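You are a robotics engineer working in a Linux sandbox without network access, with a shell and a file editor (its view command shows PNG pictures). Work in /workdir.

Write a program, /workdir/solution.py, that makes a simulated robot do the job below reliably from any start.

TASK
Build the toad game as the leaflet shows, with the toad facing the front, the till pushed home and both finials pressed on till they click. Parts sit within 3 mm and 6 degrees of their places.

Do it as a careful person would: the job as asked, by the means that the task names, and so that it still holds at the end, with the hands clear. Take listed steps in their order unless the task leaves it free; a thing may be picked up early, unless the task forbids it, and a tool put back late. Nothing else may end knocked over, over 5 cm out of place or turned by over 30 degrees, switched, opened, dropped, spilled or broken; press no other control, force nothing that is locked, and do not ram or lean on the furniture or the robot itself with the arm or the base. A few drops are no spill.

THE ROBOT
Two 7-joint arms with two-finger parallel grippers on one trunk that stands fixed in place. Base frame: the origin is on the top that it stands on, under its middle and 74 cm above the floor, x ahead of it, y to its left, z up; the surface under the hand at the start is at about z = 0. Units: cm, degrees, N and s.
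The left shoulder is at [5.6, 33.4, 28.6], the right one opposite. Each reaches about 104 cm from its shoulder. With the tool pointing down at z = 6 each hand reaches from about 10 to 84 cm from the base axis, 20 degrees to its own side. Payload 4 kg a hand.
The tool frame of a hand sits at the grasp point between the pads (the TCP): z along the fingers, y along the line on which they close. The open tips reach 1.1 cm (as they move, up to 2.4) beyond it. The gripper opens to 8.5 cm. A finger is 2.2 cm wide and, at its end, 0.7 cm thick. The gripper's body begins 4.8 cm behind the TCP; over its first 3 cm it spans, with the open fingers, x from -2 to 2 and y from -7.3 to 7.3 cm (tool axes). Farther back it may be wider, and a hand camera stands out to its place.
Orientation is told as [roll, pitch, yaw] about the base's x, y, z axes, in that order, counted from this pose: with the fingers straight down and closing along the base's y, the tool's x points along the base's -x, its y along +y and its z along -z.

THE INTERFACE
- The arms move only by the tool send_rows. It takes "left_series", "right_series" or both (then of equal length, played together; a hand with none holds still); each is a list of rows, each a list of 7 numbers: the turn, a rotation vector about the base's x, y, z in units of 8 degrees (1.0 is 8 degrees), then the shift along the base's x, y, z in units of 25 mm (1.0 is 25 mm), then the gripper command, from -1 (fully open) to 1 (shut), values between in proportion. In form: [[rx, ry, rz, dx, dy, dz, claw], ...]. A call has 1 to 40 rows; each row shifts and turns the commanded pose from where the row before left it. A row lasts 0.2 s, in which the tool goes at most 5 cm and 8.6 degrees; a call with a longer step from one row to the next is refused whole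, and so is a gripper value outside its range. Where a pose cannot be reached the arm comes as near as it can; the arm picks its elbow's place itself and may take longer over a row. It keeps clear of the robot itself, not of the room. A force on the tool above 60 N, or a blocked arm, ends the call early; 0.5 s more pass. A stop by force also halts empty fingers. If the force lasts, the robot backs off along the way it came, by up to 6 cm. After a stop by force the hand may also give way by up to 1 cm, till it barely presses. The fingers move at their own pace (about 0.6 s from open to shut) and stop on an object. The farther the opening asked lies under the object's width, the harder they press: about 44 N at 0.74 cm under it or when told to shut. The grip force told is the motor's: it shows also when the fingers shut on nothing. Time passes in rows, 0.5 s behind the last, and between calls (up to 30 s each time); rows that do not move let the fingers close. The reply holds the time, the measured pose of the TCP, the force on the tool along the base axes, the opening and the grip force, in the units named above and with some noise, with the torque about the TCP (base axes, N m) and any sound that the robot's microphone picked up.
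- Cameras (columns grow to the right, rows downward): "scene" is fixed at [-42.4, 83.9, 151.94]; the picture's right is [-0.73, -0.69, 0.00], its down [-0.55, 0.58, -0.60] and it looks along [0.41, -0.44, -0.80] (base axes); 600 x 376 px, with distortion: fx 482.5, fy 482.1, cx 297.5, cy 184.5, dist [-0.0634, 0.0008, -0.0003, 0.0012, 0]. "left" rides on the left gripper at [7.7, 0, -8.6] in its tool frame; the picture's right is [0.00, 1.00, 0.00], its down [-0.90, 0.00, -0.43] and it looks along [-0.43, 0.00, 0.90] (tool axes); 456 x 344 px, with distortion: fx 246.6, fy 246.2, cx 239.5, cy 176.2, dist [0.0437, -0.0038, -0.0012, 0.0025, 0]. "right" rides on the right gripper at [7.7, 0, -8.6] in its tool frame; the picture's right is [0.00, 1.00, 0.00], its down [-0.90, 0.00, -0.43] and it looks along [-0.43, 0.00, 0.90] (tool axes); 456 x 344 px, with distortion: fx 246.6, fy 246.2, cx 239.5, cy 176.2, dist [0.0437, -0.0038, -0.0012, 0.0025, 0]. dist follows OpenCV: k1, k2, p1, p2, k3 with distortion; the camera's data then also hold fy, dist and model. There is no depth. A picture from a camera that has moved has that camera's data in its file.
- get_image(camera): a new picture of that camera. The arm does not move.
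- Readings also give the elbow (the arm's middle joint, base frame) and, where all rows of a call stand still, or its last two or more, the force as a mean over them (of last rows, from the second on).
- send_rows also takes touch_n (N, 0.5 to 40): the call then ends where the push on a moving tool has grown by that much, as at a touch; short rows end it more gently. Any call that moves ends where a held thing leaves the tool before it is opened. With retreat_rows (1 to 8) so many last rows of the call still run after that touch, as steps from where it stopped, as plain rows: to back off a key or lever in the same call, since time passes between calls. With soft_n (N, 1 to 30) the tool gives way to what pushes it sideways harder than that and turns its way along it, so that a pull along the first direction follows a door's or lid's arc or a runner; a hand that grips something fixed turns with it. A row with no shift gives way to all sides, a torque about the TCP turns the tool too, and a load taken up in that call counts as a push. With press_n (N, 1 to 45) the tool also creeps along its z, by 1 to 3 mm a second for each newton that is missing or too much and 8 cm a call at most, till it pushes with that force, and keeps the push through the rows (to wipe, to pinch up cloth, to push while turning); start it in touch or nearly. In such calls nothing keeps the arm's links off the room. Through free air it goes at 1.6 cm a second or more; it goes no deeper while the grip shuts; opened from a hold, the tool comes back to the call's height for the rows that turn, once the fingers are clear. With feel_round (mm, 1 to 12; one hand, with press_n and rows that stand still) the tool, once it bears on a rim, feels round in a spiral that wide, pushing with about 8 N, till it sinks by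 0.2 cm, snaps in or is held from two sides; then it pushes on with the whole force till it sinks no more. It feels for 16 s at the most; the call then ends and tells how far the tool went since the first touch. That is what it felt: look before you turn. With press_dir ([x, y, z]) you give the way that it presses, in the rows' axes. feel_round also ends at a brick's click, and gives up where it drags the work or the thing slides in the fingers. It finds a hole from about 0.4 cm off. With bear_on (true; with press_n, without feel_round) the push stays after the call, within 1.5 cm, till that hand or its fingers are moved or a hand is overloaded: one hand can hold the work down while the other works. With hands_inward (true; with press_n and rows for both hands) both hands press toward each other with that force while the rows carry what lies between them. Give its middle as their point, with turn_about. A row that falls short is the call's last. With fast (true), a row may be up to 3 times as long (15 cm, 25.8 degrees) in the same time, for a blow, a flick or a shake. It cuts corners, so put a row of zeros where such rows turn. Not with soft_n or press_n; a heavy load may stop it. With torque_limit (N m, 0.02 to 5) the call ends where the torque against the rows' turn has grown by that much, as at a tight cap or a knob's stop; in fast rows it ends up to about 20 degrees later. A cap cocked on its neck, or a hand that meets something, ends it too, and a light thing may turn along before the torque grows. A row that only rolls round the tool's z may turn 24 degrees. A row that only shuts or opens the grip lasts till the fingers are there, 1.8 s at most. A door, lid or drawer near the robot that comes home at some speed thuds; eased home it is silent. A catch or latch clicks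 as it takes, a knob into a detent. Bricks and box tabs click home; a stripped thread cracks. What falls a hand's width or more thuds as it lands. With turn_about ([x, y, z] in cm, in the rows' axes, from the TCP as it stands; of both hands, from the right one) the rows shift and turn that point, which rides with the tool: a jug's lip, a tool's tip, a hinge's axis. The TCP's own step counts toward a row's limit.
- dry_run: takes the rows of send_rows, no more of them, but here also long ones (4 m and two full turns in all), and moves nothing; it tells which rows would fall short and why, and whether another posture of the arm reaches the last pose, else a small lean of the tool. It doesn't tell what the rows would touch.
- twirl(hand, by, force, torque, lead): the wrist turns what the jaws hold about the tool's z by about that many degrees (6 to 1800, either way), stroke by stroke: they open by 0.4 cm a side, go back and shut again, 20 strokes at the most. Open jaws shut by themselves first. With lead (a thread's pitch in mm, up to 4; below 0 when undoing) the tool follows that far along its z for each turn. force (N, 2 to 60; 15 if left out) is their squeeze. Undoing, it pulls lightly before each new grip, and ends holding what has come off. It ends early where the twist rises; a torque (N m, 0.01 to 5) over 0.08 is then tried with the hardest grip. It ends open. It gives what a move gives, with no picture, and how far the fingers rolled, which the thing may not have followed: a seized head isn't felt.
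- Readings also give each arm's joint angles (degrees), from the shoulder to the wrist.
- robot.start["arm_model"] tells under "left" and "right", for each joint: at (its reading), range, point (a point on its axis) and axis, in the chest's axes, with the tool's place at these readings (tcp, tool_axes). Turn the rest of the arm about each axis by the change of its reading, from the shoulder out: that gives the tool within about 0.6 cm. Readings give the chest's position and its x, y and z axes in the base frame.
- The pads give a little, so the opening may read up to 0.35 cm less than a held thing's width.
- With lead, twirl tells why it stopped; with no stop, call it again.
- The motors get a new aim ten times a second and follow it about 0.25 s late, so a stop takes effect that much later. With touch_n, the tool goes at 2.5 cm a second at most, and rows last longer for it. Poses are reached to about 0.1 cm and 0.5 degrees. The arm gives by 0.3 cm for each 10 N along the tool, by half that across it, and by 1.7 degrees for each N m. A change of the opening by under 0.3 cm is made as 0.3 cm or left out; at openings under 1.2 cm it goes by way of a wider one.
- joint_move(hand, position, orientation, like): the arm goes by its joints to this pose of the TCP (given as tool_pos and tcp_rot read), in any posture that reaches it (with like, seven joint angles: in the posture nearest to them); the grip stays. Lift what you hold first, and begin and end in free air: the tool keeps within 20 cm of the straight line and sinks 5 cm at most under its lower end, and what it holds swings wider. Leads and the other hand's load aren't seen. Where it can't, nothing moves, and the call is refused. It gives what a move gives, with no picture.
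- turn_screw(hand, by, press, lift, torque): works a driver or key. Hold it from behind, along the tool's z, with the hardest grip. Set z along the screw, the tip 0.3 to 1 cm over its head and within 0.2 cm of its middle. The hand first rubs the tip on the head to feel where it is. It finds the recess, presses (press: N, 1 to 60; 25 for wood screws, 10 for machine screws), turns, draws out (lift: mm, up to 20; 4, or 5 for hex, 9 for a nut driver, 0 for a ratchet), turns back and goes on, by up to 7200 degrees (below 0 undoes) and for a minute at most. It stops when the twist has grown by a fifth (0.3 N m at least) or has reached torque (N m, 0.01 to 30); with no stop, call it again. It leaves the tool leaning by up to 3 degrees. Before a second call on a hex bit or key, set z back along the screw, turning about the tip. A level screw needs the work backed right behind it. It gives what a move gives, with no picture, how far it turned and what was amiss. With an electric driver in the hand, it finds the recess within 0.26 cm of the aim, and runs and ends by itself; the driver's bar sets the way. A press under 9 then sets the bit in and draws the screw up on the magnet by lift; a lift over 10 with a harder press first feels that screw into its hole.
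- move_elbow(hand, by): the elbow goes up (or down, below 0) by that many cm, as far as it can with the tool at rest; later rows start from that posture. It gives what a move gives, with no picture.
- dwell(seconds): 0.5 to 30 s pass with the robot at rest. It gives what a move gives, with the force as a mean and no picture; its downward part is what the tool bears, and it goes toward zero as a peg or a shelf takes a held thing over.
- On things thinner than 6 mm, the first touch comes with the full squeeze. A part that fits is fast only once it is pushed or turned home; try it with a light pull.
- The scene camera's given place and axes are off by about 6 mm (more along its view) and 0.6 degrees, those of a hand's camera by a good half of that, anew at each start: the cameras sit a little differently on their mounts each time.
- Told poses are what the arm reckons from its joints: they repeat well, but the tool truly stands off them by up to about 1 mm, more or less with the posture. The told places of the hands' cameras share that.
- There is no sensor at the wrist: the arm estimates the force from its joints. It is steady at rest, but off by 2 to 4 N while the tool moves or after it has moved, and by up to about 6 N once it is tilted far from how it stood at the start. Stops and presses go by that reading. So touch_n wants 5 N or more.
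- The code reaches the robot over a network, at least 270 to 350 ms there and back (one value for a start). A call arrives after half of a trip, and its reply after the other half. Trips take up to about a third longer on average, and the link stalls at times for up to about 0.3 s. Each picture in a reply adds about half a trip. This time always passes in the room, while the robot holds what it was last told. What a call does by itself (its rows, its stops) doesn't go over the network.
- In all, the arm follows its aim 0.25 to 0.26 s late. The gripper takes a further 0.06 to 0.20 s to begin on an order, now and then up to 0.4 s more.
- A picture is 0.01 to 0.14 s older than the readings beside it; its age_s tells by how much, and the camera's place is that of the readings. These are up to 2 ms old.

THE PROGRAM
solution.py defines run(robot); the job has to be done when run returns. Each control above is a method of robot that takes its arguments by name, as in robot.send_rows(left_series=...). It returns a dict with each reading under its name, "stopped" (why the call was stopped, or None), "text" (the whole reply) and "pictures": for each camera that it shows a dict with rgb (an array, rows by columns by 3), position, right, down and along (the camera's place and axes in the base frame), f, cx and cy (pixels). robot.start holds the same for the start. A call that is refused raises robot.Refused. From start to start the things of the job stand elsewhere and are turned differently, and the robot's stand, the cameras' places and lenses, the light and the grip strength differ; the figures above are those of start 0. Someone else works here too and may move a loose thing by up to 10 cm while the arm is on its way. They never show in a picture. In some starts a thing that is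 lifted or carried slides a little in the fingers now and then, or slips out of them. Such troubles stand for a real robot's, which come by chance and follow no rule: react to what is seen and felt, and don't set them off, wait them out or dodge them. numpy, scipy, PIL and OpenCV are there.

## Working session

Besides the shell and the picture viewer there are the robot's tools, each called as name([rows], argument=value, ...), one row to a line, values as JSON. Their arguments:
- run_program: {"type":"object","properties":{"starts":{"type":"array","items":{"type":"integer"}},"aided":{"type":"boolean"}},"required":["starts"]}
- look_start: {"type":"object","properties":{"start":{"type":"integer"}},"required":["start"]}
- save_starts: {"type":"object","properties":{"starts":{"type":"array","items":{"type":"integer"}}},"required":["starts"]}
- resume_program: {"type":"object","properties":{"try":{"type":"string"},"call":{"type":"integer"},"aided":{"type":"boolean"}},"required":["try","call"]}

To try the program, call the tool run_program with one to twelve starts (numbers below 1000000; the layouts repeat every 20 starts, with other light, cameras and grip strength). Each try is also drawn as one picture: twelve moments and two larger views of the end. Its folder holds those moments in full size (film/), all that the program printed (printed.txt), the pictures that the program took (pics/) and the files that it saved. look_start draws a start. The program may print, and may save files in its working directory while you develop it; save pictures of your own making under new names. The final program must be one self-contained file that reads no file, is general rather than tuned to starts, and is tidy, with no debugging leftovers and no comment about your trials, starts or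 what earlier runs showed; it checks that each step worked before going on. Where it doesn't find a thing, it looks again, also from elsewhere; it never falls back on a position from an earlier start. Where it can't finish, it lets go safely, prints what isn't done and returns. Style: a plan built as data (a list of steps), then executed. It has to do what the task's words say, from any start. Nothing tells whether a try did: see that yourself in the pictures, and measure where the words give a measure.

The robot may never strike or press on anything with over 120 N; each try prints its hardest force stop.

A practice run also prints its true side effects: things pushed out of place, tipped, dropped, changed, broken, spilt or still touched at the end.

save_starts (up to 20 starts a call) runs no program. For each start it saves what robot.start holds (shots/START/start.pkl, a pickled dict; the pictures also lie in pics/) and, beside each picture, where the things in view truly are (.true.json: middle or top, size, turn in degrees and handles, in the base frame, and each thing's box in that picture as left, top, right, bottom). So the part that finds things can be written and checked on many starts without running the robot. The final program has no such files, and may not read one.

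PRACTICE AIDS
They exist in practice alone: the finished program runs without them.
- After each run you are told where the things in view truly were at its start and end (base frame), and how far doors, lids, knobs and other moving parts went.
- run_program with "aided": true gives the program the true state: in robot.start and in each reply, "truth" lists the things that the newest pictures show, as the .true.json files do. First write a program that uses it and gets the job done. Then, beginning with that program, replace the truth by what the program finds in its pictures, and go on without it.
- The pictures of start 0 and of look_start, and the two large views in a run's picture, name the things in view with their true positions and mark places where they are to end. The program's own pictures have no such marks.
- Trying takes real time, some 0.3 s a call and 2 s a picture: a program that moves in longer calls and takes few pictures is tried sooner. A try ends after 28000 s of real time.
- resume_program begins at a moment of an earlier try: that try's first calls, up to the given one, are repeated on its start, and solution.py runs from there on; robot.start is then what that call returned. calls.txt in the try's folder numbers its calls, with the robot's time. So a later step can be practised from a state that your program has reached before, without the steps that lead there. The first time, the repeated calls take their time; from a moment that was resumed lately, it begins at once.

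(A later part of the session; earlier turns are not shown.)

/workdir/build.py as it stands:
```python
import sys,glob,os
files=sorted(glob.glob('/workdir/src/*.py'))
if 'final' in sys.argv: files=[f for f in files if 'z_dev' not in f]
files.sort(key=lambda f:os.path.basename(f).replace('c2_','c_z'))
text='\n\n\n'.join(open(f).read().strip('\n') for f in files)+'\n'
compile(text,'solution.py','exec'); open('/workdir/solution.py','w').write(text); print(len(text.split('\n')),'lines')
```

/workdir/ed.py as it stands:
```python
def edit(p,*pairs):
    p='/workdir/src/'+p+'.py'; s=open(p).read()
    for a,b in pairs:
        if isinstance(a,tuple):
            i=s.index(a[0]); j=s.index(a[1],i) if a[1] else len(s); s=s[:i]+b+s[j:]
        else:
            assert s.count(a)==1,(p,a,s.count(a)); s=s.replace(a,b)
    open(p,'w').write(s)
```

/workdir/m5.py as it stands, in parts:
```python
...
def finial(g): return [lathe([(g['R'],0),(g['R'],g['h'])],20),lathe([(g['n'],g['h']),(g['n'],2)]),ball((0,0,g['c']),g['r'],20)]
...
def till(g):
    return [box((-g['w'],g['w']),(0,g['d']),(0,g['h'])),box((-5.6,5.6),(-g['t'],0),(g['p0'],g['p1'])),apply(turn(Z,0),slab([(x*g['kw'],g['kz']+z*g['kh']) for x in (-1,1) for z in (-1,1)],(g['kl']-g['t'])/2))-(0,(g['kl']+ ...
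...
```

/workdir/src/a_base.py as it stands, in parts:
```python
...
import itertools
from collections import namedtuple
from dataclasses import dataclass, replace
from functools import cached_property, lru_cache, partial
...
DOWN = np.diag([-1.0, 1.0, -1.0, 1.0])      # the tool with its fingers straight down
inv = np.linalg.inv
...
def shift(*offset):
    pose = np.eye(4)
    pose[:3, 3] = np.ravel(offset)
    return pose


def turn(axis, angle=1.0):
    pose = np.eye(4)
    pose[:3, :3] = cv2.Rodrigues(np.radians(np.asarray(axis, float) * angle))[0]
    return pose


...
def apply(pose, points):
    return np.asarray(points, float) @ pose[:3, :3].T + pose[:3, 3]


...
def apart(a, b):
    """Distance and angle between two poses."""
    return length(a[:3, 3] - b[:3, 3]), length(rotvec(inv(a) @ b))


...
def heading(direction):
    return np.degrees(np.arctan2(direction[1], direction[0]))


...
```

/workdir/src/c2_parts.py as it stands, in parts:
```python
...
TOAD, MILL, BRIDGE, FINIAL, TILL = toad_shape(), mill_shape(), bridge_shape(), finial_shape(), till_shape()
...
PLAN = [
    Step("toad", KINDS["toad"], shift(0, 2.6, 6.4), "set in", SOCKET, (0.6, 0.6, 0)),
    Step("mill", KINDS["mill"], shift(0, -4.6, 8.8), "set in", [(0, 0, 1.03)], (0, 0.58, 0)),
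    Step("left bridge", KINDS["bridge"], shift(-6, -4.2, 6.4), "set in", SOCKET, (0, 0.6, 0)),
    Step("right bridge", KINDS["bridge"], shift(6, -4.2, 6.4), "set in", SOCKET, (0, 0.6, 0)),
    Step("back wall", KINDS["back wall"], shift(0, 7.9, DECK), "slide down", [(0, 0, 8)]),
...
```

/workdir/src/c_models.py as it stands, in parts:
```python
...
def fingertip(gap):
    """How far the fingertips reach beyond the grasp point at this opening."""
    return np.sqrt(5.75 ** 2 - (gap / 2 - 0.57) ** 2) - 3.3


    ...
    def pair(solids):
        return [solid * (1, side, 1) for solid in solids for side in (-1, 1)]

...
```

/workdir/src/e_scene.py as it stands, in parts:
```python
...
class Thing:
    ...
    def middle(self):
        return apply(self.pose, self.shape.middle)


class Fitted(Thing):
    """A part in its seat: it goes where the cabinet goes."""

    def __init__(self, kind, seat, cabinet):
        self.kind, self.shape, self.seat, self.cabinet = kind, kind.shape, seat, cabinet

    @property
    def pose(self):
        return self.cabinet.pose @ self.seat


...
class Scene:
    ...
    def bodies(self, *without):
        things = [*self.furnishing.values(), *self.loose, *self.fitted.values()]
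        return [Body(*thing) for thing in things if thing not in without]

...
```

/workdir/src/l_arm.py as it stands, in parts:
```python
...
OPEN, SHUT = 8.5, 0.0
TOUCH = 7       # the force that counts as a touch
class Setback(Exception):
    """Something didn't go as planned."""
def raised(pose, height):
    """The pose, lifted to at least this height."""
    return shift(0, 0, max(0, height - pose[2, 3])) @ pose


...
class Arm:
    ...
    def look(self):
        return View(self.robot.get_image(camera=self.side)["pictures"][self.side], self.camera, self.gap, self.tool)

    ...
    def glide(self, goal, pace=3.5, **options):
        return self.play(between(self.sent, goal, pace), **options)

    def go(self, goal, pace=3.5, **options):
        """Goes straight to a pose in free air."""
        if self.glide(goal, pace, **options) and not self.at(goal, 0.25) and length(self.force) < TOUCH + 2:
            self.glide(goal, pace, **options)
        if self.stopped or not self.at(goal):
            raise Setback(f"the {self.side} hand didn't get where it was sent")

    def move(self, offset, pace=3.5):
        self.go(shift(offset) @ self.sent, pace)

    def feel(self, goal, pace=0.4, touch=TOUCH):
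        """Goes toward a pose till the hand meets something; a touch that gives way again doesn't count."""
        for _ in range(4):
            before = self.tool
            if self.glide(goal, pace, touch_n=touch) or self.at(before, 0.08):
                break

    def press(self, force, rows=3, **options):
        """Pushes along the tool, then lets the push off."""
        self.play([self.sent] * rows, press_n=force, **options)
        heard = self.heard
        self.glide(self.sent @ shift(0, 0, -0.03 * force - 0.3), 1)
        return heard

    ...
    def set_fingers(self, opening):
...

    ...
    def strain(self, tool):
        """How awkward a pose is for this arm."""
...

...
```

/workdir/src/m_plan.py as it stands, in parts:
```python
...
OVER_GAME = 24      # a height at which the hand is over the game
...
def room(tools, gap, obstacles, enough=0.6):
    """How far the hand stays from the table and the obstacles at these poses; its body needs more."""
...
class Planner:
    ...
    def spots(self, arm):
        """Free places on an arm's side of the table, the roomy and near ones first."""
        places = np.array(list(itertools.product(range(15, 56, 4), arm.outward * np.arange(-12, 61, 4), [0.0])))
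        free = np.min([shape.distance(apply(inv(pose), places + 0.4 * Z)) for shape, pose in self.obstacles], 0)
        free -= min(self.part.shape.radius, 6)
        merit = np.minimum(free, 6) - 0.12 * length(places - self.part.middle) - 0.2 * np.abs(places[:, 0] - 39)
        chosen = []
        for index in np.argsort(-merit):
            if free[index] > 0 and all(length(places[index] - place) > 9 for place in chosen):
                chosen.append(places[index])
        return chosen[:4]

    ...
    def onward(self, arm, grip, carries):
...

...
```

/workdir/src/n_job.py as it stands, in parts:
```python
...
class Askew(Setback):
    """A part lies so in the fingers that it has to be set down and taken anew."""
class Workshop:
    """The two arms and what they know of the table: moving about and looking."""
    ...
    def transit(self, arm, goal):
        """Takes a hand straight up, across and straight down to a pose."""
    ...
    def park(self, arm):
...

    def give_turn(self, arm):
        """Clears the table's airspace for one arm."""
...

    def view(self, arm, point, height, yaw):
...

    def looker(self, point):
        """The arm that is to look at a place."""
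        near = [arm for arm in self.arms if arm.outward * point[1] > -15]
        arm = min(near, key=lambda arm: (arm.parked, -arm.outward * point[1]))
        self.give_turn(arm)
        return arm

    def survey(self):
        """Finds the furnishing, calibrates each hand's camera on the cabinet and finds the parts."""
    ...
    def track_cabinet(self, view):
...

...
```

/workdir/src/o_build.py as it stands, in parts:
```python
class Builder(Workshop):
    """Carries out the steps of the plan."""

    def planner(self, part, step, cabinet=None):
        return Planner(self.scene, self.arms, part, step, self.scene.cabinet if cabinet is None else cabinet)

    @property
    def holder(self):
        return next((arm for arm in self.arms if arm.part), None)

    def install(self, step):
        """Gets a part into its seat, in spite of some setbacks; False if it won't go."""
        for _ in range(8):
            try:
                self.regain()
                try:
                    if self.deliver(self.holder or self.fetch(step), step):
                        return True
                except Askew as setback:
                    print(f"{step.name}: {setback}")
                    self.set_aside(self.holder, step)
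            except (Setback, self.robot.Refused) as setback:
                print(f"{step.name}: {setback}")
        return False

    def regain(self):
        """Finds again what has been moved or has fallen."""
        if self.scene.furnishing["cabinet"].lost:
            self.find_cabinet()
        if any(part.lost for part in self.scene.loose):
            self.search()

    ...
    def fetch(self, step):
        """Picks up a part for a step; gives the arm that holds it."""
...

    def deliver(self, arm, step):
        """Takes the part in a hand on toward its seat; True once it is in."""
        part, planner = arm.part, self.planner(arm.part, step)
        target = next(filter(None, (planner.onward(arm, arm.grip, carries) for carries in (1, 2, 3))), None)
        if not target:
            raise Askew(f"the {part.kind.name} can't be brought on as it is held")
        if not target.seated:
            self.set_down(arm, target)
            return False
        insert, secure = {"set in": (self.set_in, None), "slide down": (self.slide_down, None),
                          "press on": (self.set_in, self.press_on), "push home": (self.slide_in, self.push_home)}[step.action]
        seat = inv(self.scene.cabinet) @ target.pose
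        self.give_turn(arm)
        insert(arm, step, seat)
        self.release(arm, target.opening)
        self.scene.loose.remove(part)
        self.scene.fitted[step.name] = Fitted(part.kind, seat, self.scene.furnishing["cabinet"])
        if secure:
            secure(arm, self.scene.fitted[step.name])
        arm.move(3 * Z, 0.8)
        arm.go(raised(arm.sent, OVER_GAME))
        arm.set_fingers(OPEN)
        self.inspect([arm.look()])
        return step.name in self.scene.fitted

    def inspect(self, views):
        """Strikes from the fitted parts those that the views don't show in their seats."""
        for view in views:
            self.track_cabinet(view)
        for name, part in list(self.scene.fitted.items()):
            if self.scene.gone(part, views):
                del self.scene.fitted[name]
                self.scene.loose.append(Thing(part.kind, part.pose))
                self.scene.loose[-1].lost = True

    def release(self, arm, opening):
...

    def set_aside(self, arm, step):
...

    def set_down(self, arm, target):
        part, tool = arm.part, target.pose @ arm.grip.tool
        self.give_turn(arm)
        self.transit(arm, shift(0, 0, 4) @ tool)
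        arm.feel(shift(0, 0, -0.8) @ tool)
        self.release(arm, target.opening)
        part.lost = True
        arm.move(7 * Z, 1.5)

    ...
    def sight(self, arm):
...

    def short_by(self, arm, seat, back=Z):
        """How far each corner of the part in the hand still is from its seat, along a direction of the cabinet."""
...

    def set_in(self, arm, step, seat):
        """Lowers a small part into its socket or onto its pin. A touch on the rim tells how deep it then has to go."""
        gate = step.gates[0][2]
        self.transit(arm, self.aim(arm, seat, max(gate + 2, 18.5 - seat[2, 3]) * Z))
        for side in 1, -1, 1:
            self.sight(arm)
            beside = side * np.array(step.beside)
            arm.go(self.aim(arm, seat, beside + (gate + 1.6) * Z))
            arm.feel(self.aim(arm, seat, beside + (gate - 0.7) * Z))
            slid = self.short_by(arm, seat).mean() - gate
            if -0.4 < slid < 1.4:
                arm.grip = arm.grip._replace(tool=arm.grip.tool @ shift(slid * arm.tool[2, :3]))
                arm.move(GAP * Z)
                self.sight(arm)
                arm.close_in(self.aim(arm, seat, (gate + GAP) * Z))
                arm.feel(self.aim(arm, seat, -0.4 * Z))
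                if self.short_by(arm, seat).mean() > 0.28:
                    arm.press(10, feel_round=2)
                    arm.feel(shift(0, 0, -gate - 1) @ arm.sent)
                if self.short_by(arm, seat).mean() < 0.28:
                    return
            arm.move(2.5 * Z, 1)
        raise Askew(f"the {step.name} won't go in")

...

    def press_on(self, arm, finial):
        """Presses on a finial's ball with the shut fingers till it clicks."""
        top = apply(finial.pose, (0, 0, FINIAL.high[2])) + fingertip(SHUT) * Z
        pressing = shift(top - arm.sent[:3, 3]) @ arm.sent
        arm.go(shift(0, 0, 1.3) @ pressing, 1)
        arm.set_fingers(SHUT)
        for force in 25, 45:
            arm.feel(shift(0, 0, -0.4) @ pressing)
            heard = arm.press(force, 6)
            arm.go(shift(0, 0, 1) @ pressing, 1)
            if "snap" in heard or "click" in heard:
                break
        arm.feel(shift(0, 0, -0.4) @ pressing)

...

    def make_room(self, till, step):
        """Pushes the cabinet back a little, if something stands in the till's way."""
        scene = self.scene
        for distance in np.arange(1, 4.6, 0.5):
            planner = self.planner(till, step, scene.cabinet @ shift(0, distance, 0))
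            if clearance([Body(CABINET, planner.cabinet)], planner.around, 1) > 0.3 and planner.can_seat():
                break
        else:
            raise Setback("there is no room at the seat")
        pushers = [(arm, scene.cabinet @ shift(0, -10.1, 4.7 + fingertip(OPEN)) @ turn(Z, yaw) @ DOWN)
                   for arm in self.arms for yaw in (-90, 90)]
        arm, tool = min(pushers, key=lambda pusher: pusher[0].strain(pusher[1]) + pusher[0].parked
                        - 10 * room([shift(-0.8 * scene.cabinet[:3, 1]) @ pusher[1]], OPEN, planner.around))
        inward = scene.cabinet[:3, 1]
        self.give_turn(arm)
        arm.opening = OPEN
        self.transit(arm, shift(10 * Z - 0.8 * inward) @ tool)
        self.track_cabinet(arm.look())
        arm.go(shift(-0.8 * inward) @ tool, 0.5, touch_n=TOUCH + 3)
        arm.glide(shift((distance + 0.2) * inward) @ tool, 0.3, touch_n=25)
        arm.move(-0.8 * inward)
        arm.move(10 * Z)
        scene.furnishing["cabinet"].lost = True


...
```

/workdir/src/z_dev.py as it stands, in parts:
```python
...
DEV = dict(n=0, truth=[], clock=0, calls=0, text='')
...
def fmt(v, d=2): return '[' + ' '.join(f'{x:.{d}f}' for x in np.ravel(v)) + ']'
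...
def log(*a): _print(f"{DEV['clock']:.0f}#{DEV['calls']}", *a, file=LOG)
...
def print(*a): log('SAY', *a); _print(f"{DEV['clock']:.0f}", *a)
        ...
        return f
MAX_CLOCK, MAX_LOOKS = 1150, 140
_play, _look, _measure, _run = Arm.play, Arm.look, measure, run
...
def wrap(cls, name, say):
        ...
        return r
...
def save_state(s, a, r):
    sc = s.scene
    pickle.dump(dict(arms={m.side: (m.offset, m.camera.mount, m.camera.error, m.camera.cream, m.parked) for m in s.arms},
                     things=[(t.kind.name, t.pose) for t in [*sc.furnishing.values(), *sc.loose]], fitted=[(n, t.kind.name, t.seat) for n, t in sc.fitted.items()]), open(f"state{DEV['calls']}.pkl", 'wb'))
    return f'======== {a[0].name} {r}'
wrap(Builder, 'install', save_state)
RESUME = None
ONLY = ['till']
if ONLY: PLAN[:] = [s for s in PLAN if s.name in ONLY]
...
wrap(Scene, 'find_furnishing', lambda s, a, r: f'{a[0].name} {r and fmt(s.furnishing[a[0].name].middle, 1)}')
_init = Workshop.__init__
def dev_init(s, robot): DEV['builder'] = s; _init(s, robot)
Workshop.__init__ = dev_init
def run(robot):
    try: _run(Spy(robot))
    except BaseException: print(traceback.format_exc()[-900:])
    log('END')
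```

View /workdir/tmp/a.png

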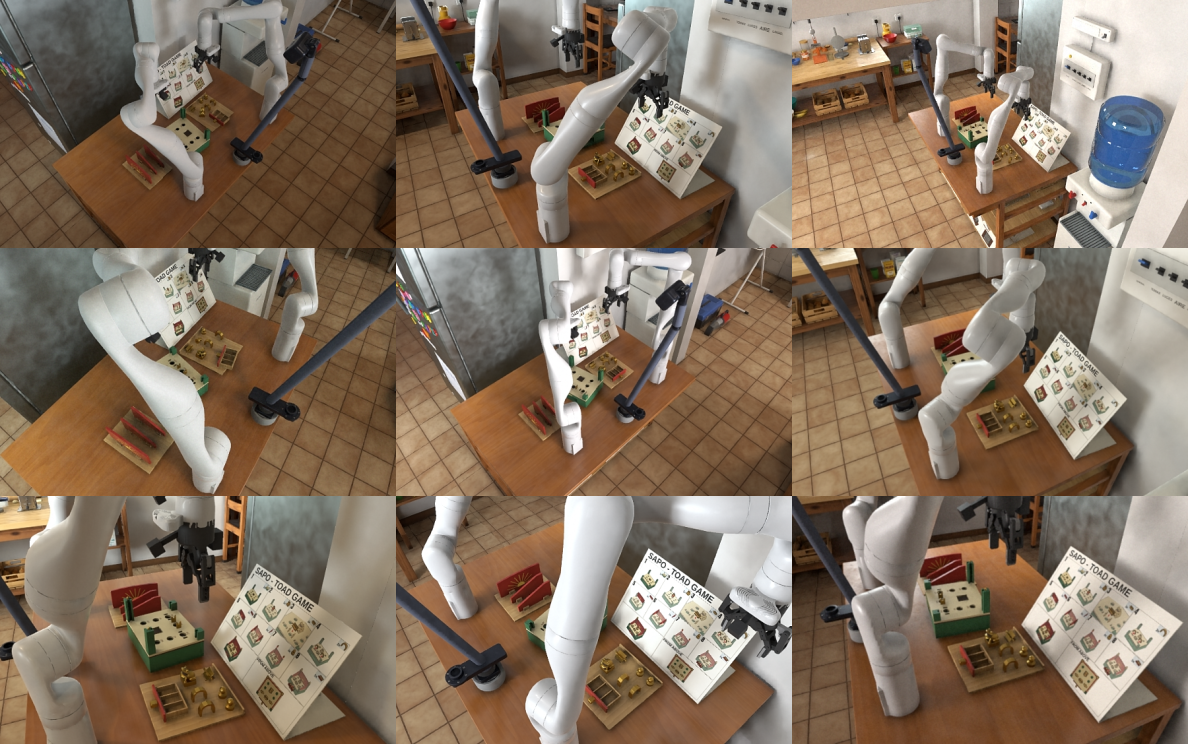

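```bash
cd /workdir && python - <<'E'
from ed import edit
edit('o_build',
(("    def install(self, step):","    def regain(self):"),'''    def undone(self, plan):
        return [step for step in plan if step.name not in self.scene.fitted or not self.scene.fitted[step.name].fast]

    def build(self, plan):
        """Works through the plan. It is done when a last look shows every part in its seat."""
        tries = Counter()
        while True:
            step = next(iter(self.undone(plan)), None)
            name = step.name if step else "last look"
            tries[name] += 1
            if tries[name] > MOST_TRIES:
                return
            try:
                self.regain()
                if step:
                    self.advance(step)
                else:
                    self.review()
                    if not self.undone(plan):
                        return
            except (Setback, self.robot.Refused) as setback:
                print(f"{name}: {setback}")

    def advance(self, step):
        """Brings a step on by one carry, and makes its part fast once it is in."""
        if step.name not in self.scene.fitted:
            try:
                self.deliver(self.holder or self.fetch(step), step)
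            except Askew as setback:
                print(f"{step.name}: {setback}")
                self.set_aside(self.holder, step)
        else:
            part = self.scene.fitted[step.name]
            (self.push_home if step.action == "push home" else self.press_on)(part)
            part.fast = True

    def withdraw(self):
        """Lets go of what is still held and takes the hands clear."""
        if self.holder:
            with suppress(Setback, self.robot.Refused):
                self.set_aside(self.holder, None)
        for arm in self.arms * 2:
            with suppress(Setback, self.robot.Refused):
                self.park(arm)

'''),
(("    def deliver(self, arm, step):","    def inspect(self, views):"),'''    def deliver(self, arm, step):
        """Takes the part in a hand to its seat, or to where it can be taken anew."""
        part, planner = arm.part, self.planner(arm.part, step)
        target = next(filter(None, (planner.onward(arm, arm.grip, carries) for carries in (1, 2, 3))), None)
        if not target:
            raise Askew(f"the {part.kind.name} can't be brought on as it is held")
        if not target.seated:
            return self.set_down(arm, target)
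        insert = {"set in": self.set_in, "press on": self.set_in, "slide down": self.slide_down, "push home": self.slide_in}
        seat = inv(self.scene.cabinet) @ target.pose
        self.give_turn(arm)
        insert[step.action](arm, step, seat)
        self.release(arm, target.opening)
        self.scene.loose.remove(part)
        self.scene.fitted[step.name] = Fitted(part.kind, seat, self.scene.furnishing["cabinet"],
                                              fast=step.action in ("set in", "slide down"))
        if step.action == "push home":
            arm.move(-2 * self.scene.cabinet[:3, 1], 0.8)
        arm.move(3 * Z, 0.8)
        arm.go(raised(arm.sent, OVER_GAME))
        arm.set_fingers(OPEN)
        self.inspect([arm.look()])

    def review(self):
        """Looks the game over from both sides of its front."""
        cabinet = self.scene.furnishing["cabinet"]
        arm = self.looker(cabinet.middle)
        self.inspect(self.views_round(arm, cabinet.middle, 28, heading(cabinet.pose[:3, 1]) + np.array([-45, 45])))

'''),
('''        self.transit(arm, shift(0, 0, 4) @ tool)
        arm.feel(shift(0, 0, -0.8) @ tool)''','''        self.transit(arm, shift(0, 0, 2 + part.shape.radius) @ tool)
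        arm.feel(shift(0, 0, -0.8) @ tool, 0.5)'''),
('''                    self.sight(arm)
                    if self.short_by(arm, seat, -Y).mean() < 2.5:''','''                    self.track_cabinet(arm.look())
                    if self.short_by(arm, seat, -Y).mean() < 2.5:'''),
(("    def press_on(self, arm, finial):","    def make_room("),'''    def bring_fingertips(self, poses, lift):
        """Takes the handier arm's shut fingers to above the easiest of some poses; gives that arm and pose."""
        obstacles = self.scene.bodies()
        arm, pose = min(itertools.product(self.arms, poses), key=lambda pair: (
            pair[0].strain(pair[1]) + 2 * pair[0].parked + apart(pair[0].tool, pair[1])[1] / 90
            - 20 * room([shift(0, 0, 0.3) @ pair[1]], SHUT, obstacles, 0.2)))
        self.give_turn(arm)
        arm.opening = SHUT
        self.transit(arm, shift(0, 0, lift) @ pose)
        return arm, pose

    def press_on(self, finial):
        """Presses on a finial's ball with the shut fingers till it clicks."""
        top = apply(finial.pose, (0, 0, FINIAL.high[2])) + fingertip(SHUT) * Z
        arm, pressing = self.bring_fingertips([shift(top) @ turn(Z, yaw) @ DOWN for yaw in range(0, 360, 30)], 2)
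        arm.set_fingers(SHUT)
        for force in 25, 45:
            arm.feel(shift(0, 0, -0.4) @ pressing)
            heard = arm.press(force, 6)
            arm.go(shift(0, 0, 1) @ pressing, 1)
            if "snap" in heard or "click" in heard:
                return
        raise Setback("the finial didn't click")

    def push_home(self, till):
        """Pushes on the till's knob with the shut fingers, a little past where it is home."""
        inward = till.pose[:3, 1]
        arm, start = self.bring_fingertips([till.pose @ shift(0, -6.3, 0.8 + fingertip(SHUT)) @ turn(Z, yaw) @ DOWN
                                            for yaw in (-90, 90)], 10)
        arm.go(start, 0.5, touch_n=TOUCH + 3)
        arm.glide(shift(2.9 * inward) @ start, 0.25, touch_n=30)
        arm.move(-1.5 * inward, 0.8)
        arm.go(raised(arm.sent, OVER_GAME))

'''),
(("def run(robot):",None),'''def run(robot):
    builder = Builder(robot)
    try:
        builder.survey()
        builder.build(PLAN)
    except (Setback, robot.Refused) as setback:
        print(f"Giving up: {setback}")
    builder.withdraw()
    undone = [step.name for step in builder.undone(PLAN)]
    print("Not done: " + ", ".join(undone) if undone else "The toad game is built.")
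'''),
("class Builder(Workshop):","MOST_TRIES = 12\n\n\nclass Builder(Workshop):"))
edit('a_base',("from collections import namedtuple\n","from collections import Counter, namedtuple\nfrom contextlib import suppress\n"))
edit('e_scene',('''    """A part in its seat: it goes where the cabinet goes."""

    def __init__(self, kind, seat, cabinet):
        self.kind, self.shape, self.seat, self.cabinet = kind, kind.shape, seat, cabinet''','''    """A part in its seat: it goes where the cabinet goes. It isn't fast while it still needs a push."""

    def __init__(self, kind, seat, cabinet, fast=True):
        self.kind, self.shape, self.seat, self.cabinet, self.fast = kind, kind.shape, seat, cabinet, fast'''))
edit('n_job',('''    def looker(self, point):''','''    def views_round(self, arm, point, height, yaws):
        return [self.view(arm, point - 5 * turn(Z, yaw)[:3, 0], height, yaw) for yaw in yaws]

    def looker(self, point):'''))
edit('m_plan',('''        free -= min(self.part.shape.radius, 6)
''','''        feet = np.vstack([apply(pose, shape.corners)[:, :2] for shape, pose in self.obstacles])
        sides = ConvexHull(feet).equations      # the table reaches at least as far as the things on it
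        free = np.minimum(free, 4 - np.max(places[:, :2] @ sides[:, :2].T + sides[:, 2], axis=1))
        free -= min(self.part.shape.radius, 6)
'''))
edit('z_dev',("ONLY = ['till']","ONLY = []"),("wrap(Builder, 'install', save_state)","wrap(Builder, 'advance', save_state)"),
("    return f'======== {a[0].name} {r}'","    return f'======== {a[0].name} {a[0].name in sc.fitted}'"),
("_init = Workshop.__init__",'''_regain = Builder.regain
def dev_regain(s):
    for p in s.scene.loose:
        if p.lost and p.middle[2] > 6 and not getattr(p, 'shot', 0):
            p.shot = 1; m = p.middle; log('FALLEN', p.kind.name, fmt(m, 1))
            s.views_round(s.looker(m), m, 28, (-90, 0, 90, 180))
            log('LANDED', [(t['name'], t['centre'], t['tilt'], t['yaw']) for t in DEV['truth'] if p.kind.name in t['name'].replace('toad game', '')])
    _regain(s)
Builder.regain = dev_regain
_init = Workshop.__init__'''),("MAX_CLOCK, MAX_LOOKS = 1150, 140","MAX_CLOCK, MAX_LOOKS = 1200, 150"))
E
python build.py; python t5.py "range(20)"
```

```text
1924 lines
0 7s til:l3.1
1 6s til:r2.2/8>8
2 7s fin:r4.2/36>45 @[ 39. -32.] | til:r4.1/8>8
3 7s fin:r5.4/36>45 @[ 39. -36.] | til:r1.4
4 4s til:r3.6/8>8
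5 5s til:r4.4/8>8
6 8s bri:r3.6 o0.6 | SHIFT 3.0 | til:r3.5/8>8
7 5s fin:r5.1/36>45 o1.0 @[ 39. -40.] | til:r3.3/8>8
8 4s til:r3.5/8>8
9 11s fin:r5.1/29>45 @[ 39. -40.] | fin:r4.4/1>1 o1.0 @[ 38. -39.] | fin:r4.1/36>45 @[ 39. -40.] | til:r2.3/15>15 @[ 38. -39.] | til:r1.4
10 5s til:r2.3/15>15 @[ 42. -43.] | til:r2.3
11 4s til:r3.2/8>8
12 12s fin:r5.7/36>45 @[ 39. -45.] | fin:r6.9/28>53 @[39. -7.] | SHIFT 3.0 | til:r2.3/15>15 @[42.  1.] | til:r2.4/8>8
13 5s til:r2.7/8>8
14 5s til:r2.3/15>15 @[ 29. -28.] | til:r2.8/8>8
15 5s right finial:NONE | til:r2.4/15>15 @[ 38. -39.] | til:r1.4
16 5s til:r2.3/15>15 @[ 38. -39.] | til:r2.3
17 5s til:r2.3/15>15 @[ 38. -47.] | til:r1.4
18 6s fin:r3.5 o0.6 | til:r2.1
19 8s fin:r5.1/36>45 @[ 43. -49.] | fin:r4.8/36>45 @[ 39. -17.] | til:r2.8/15>15 @[ 39. -14.] | til:r2.2/8>8
```

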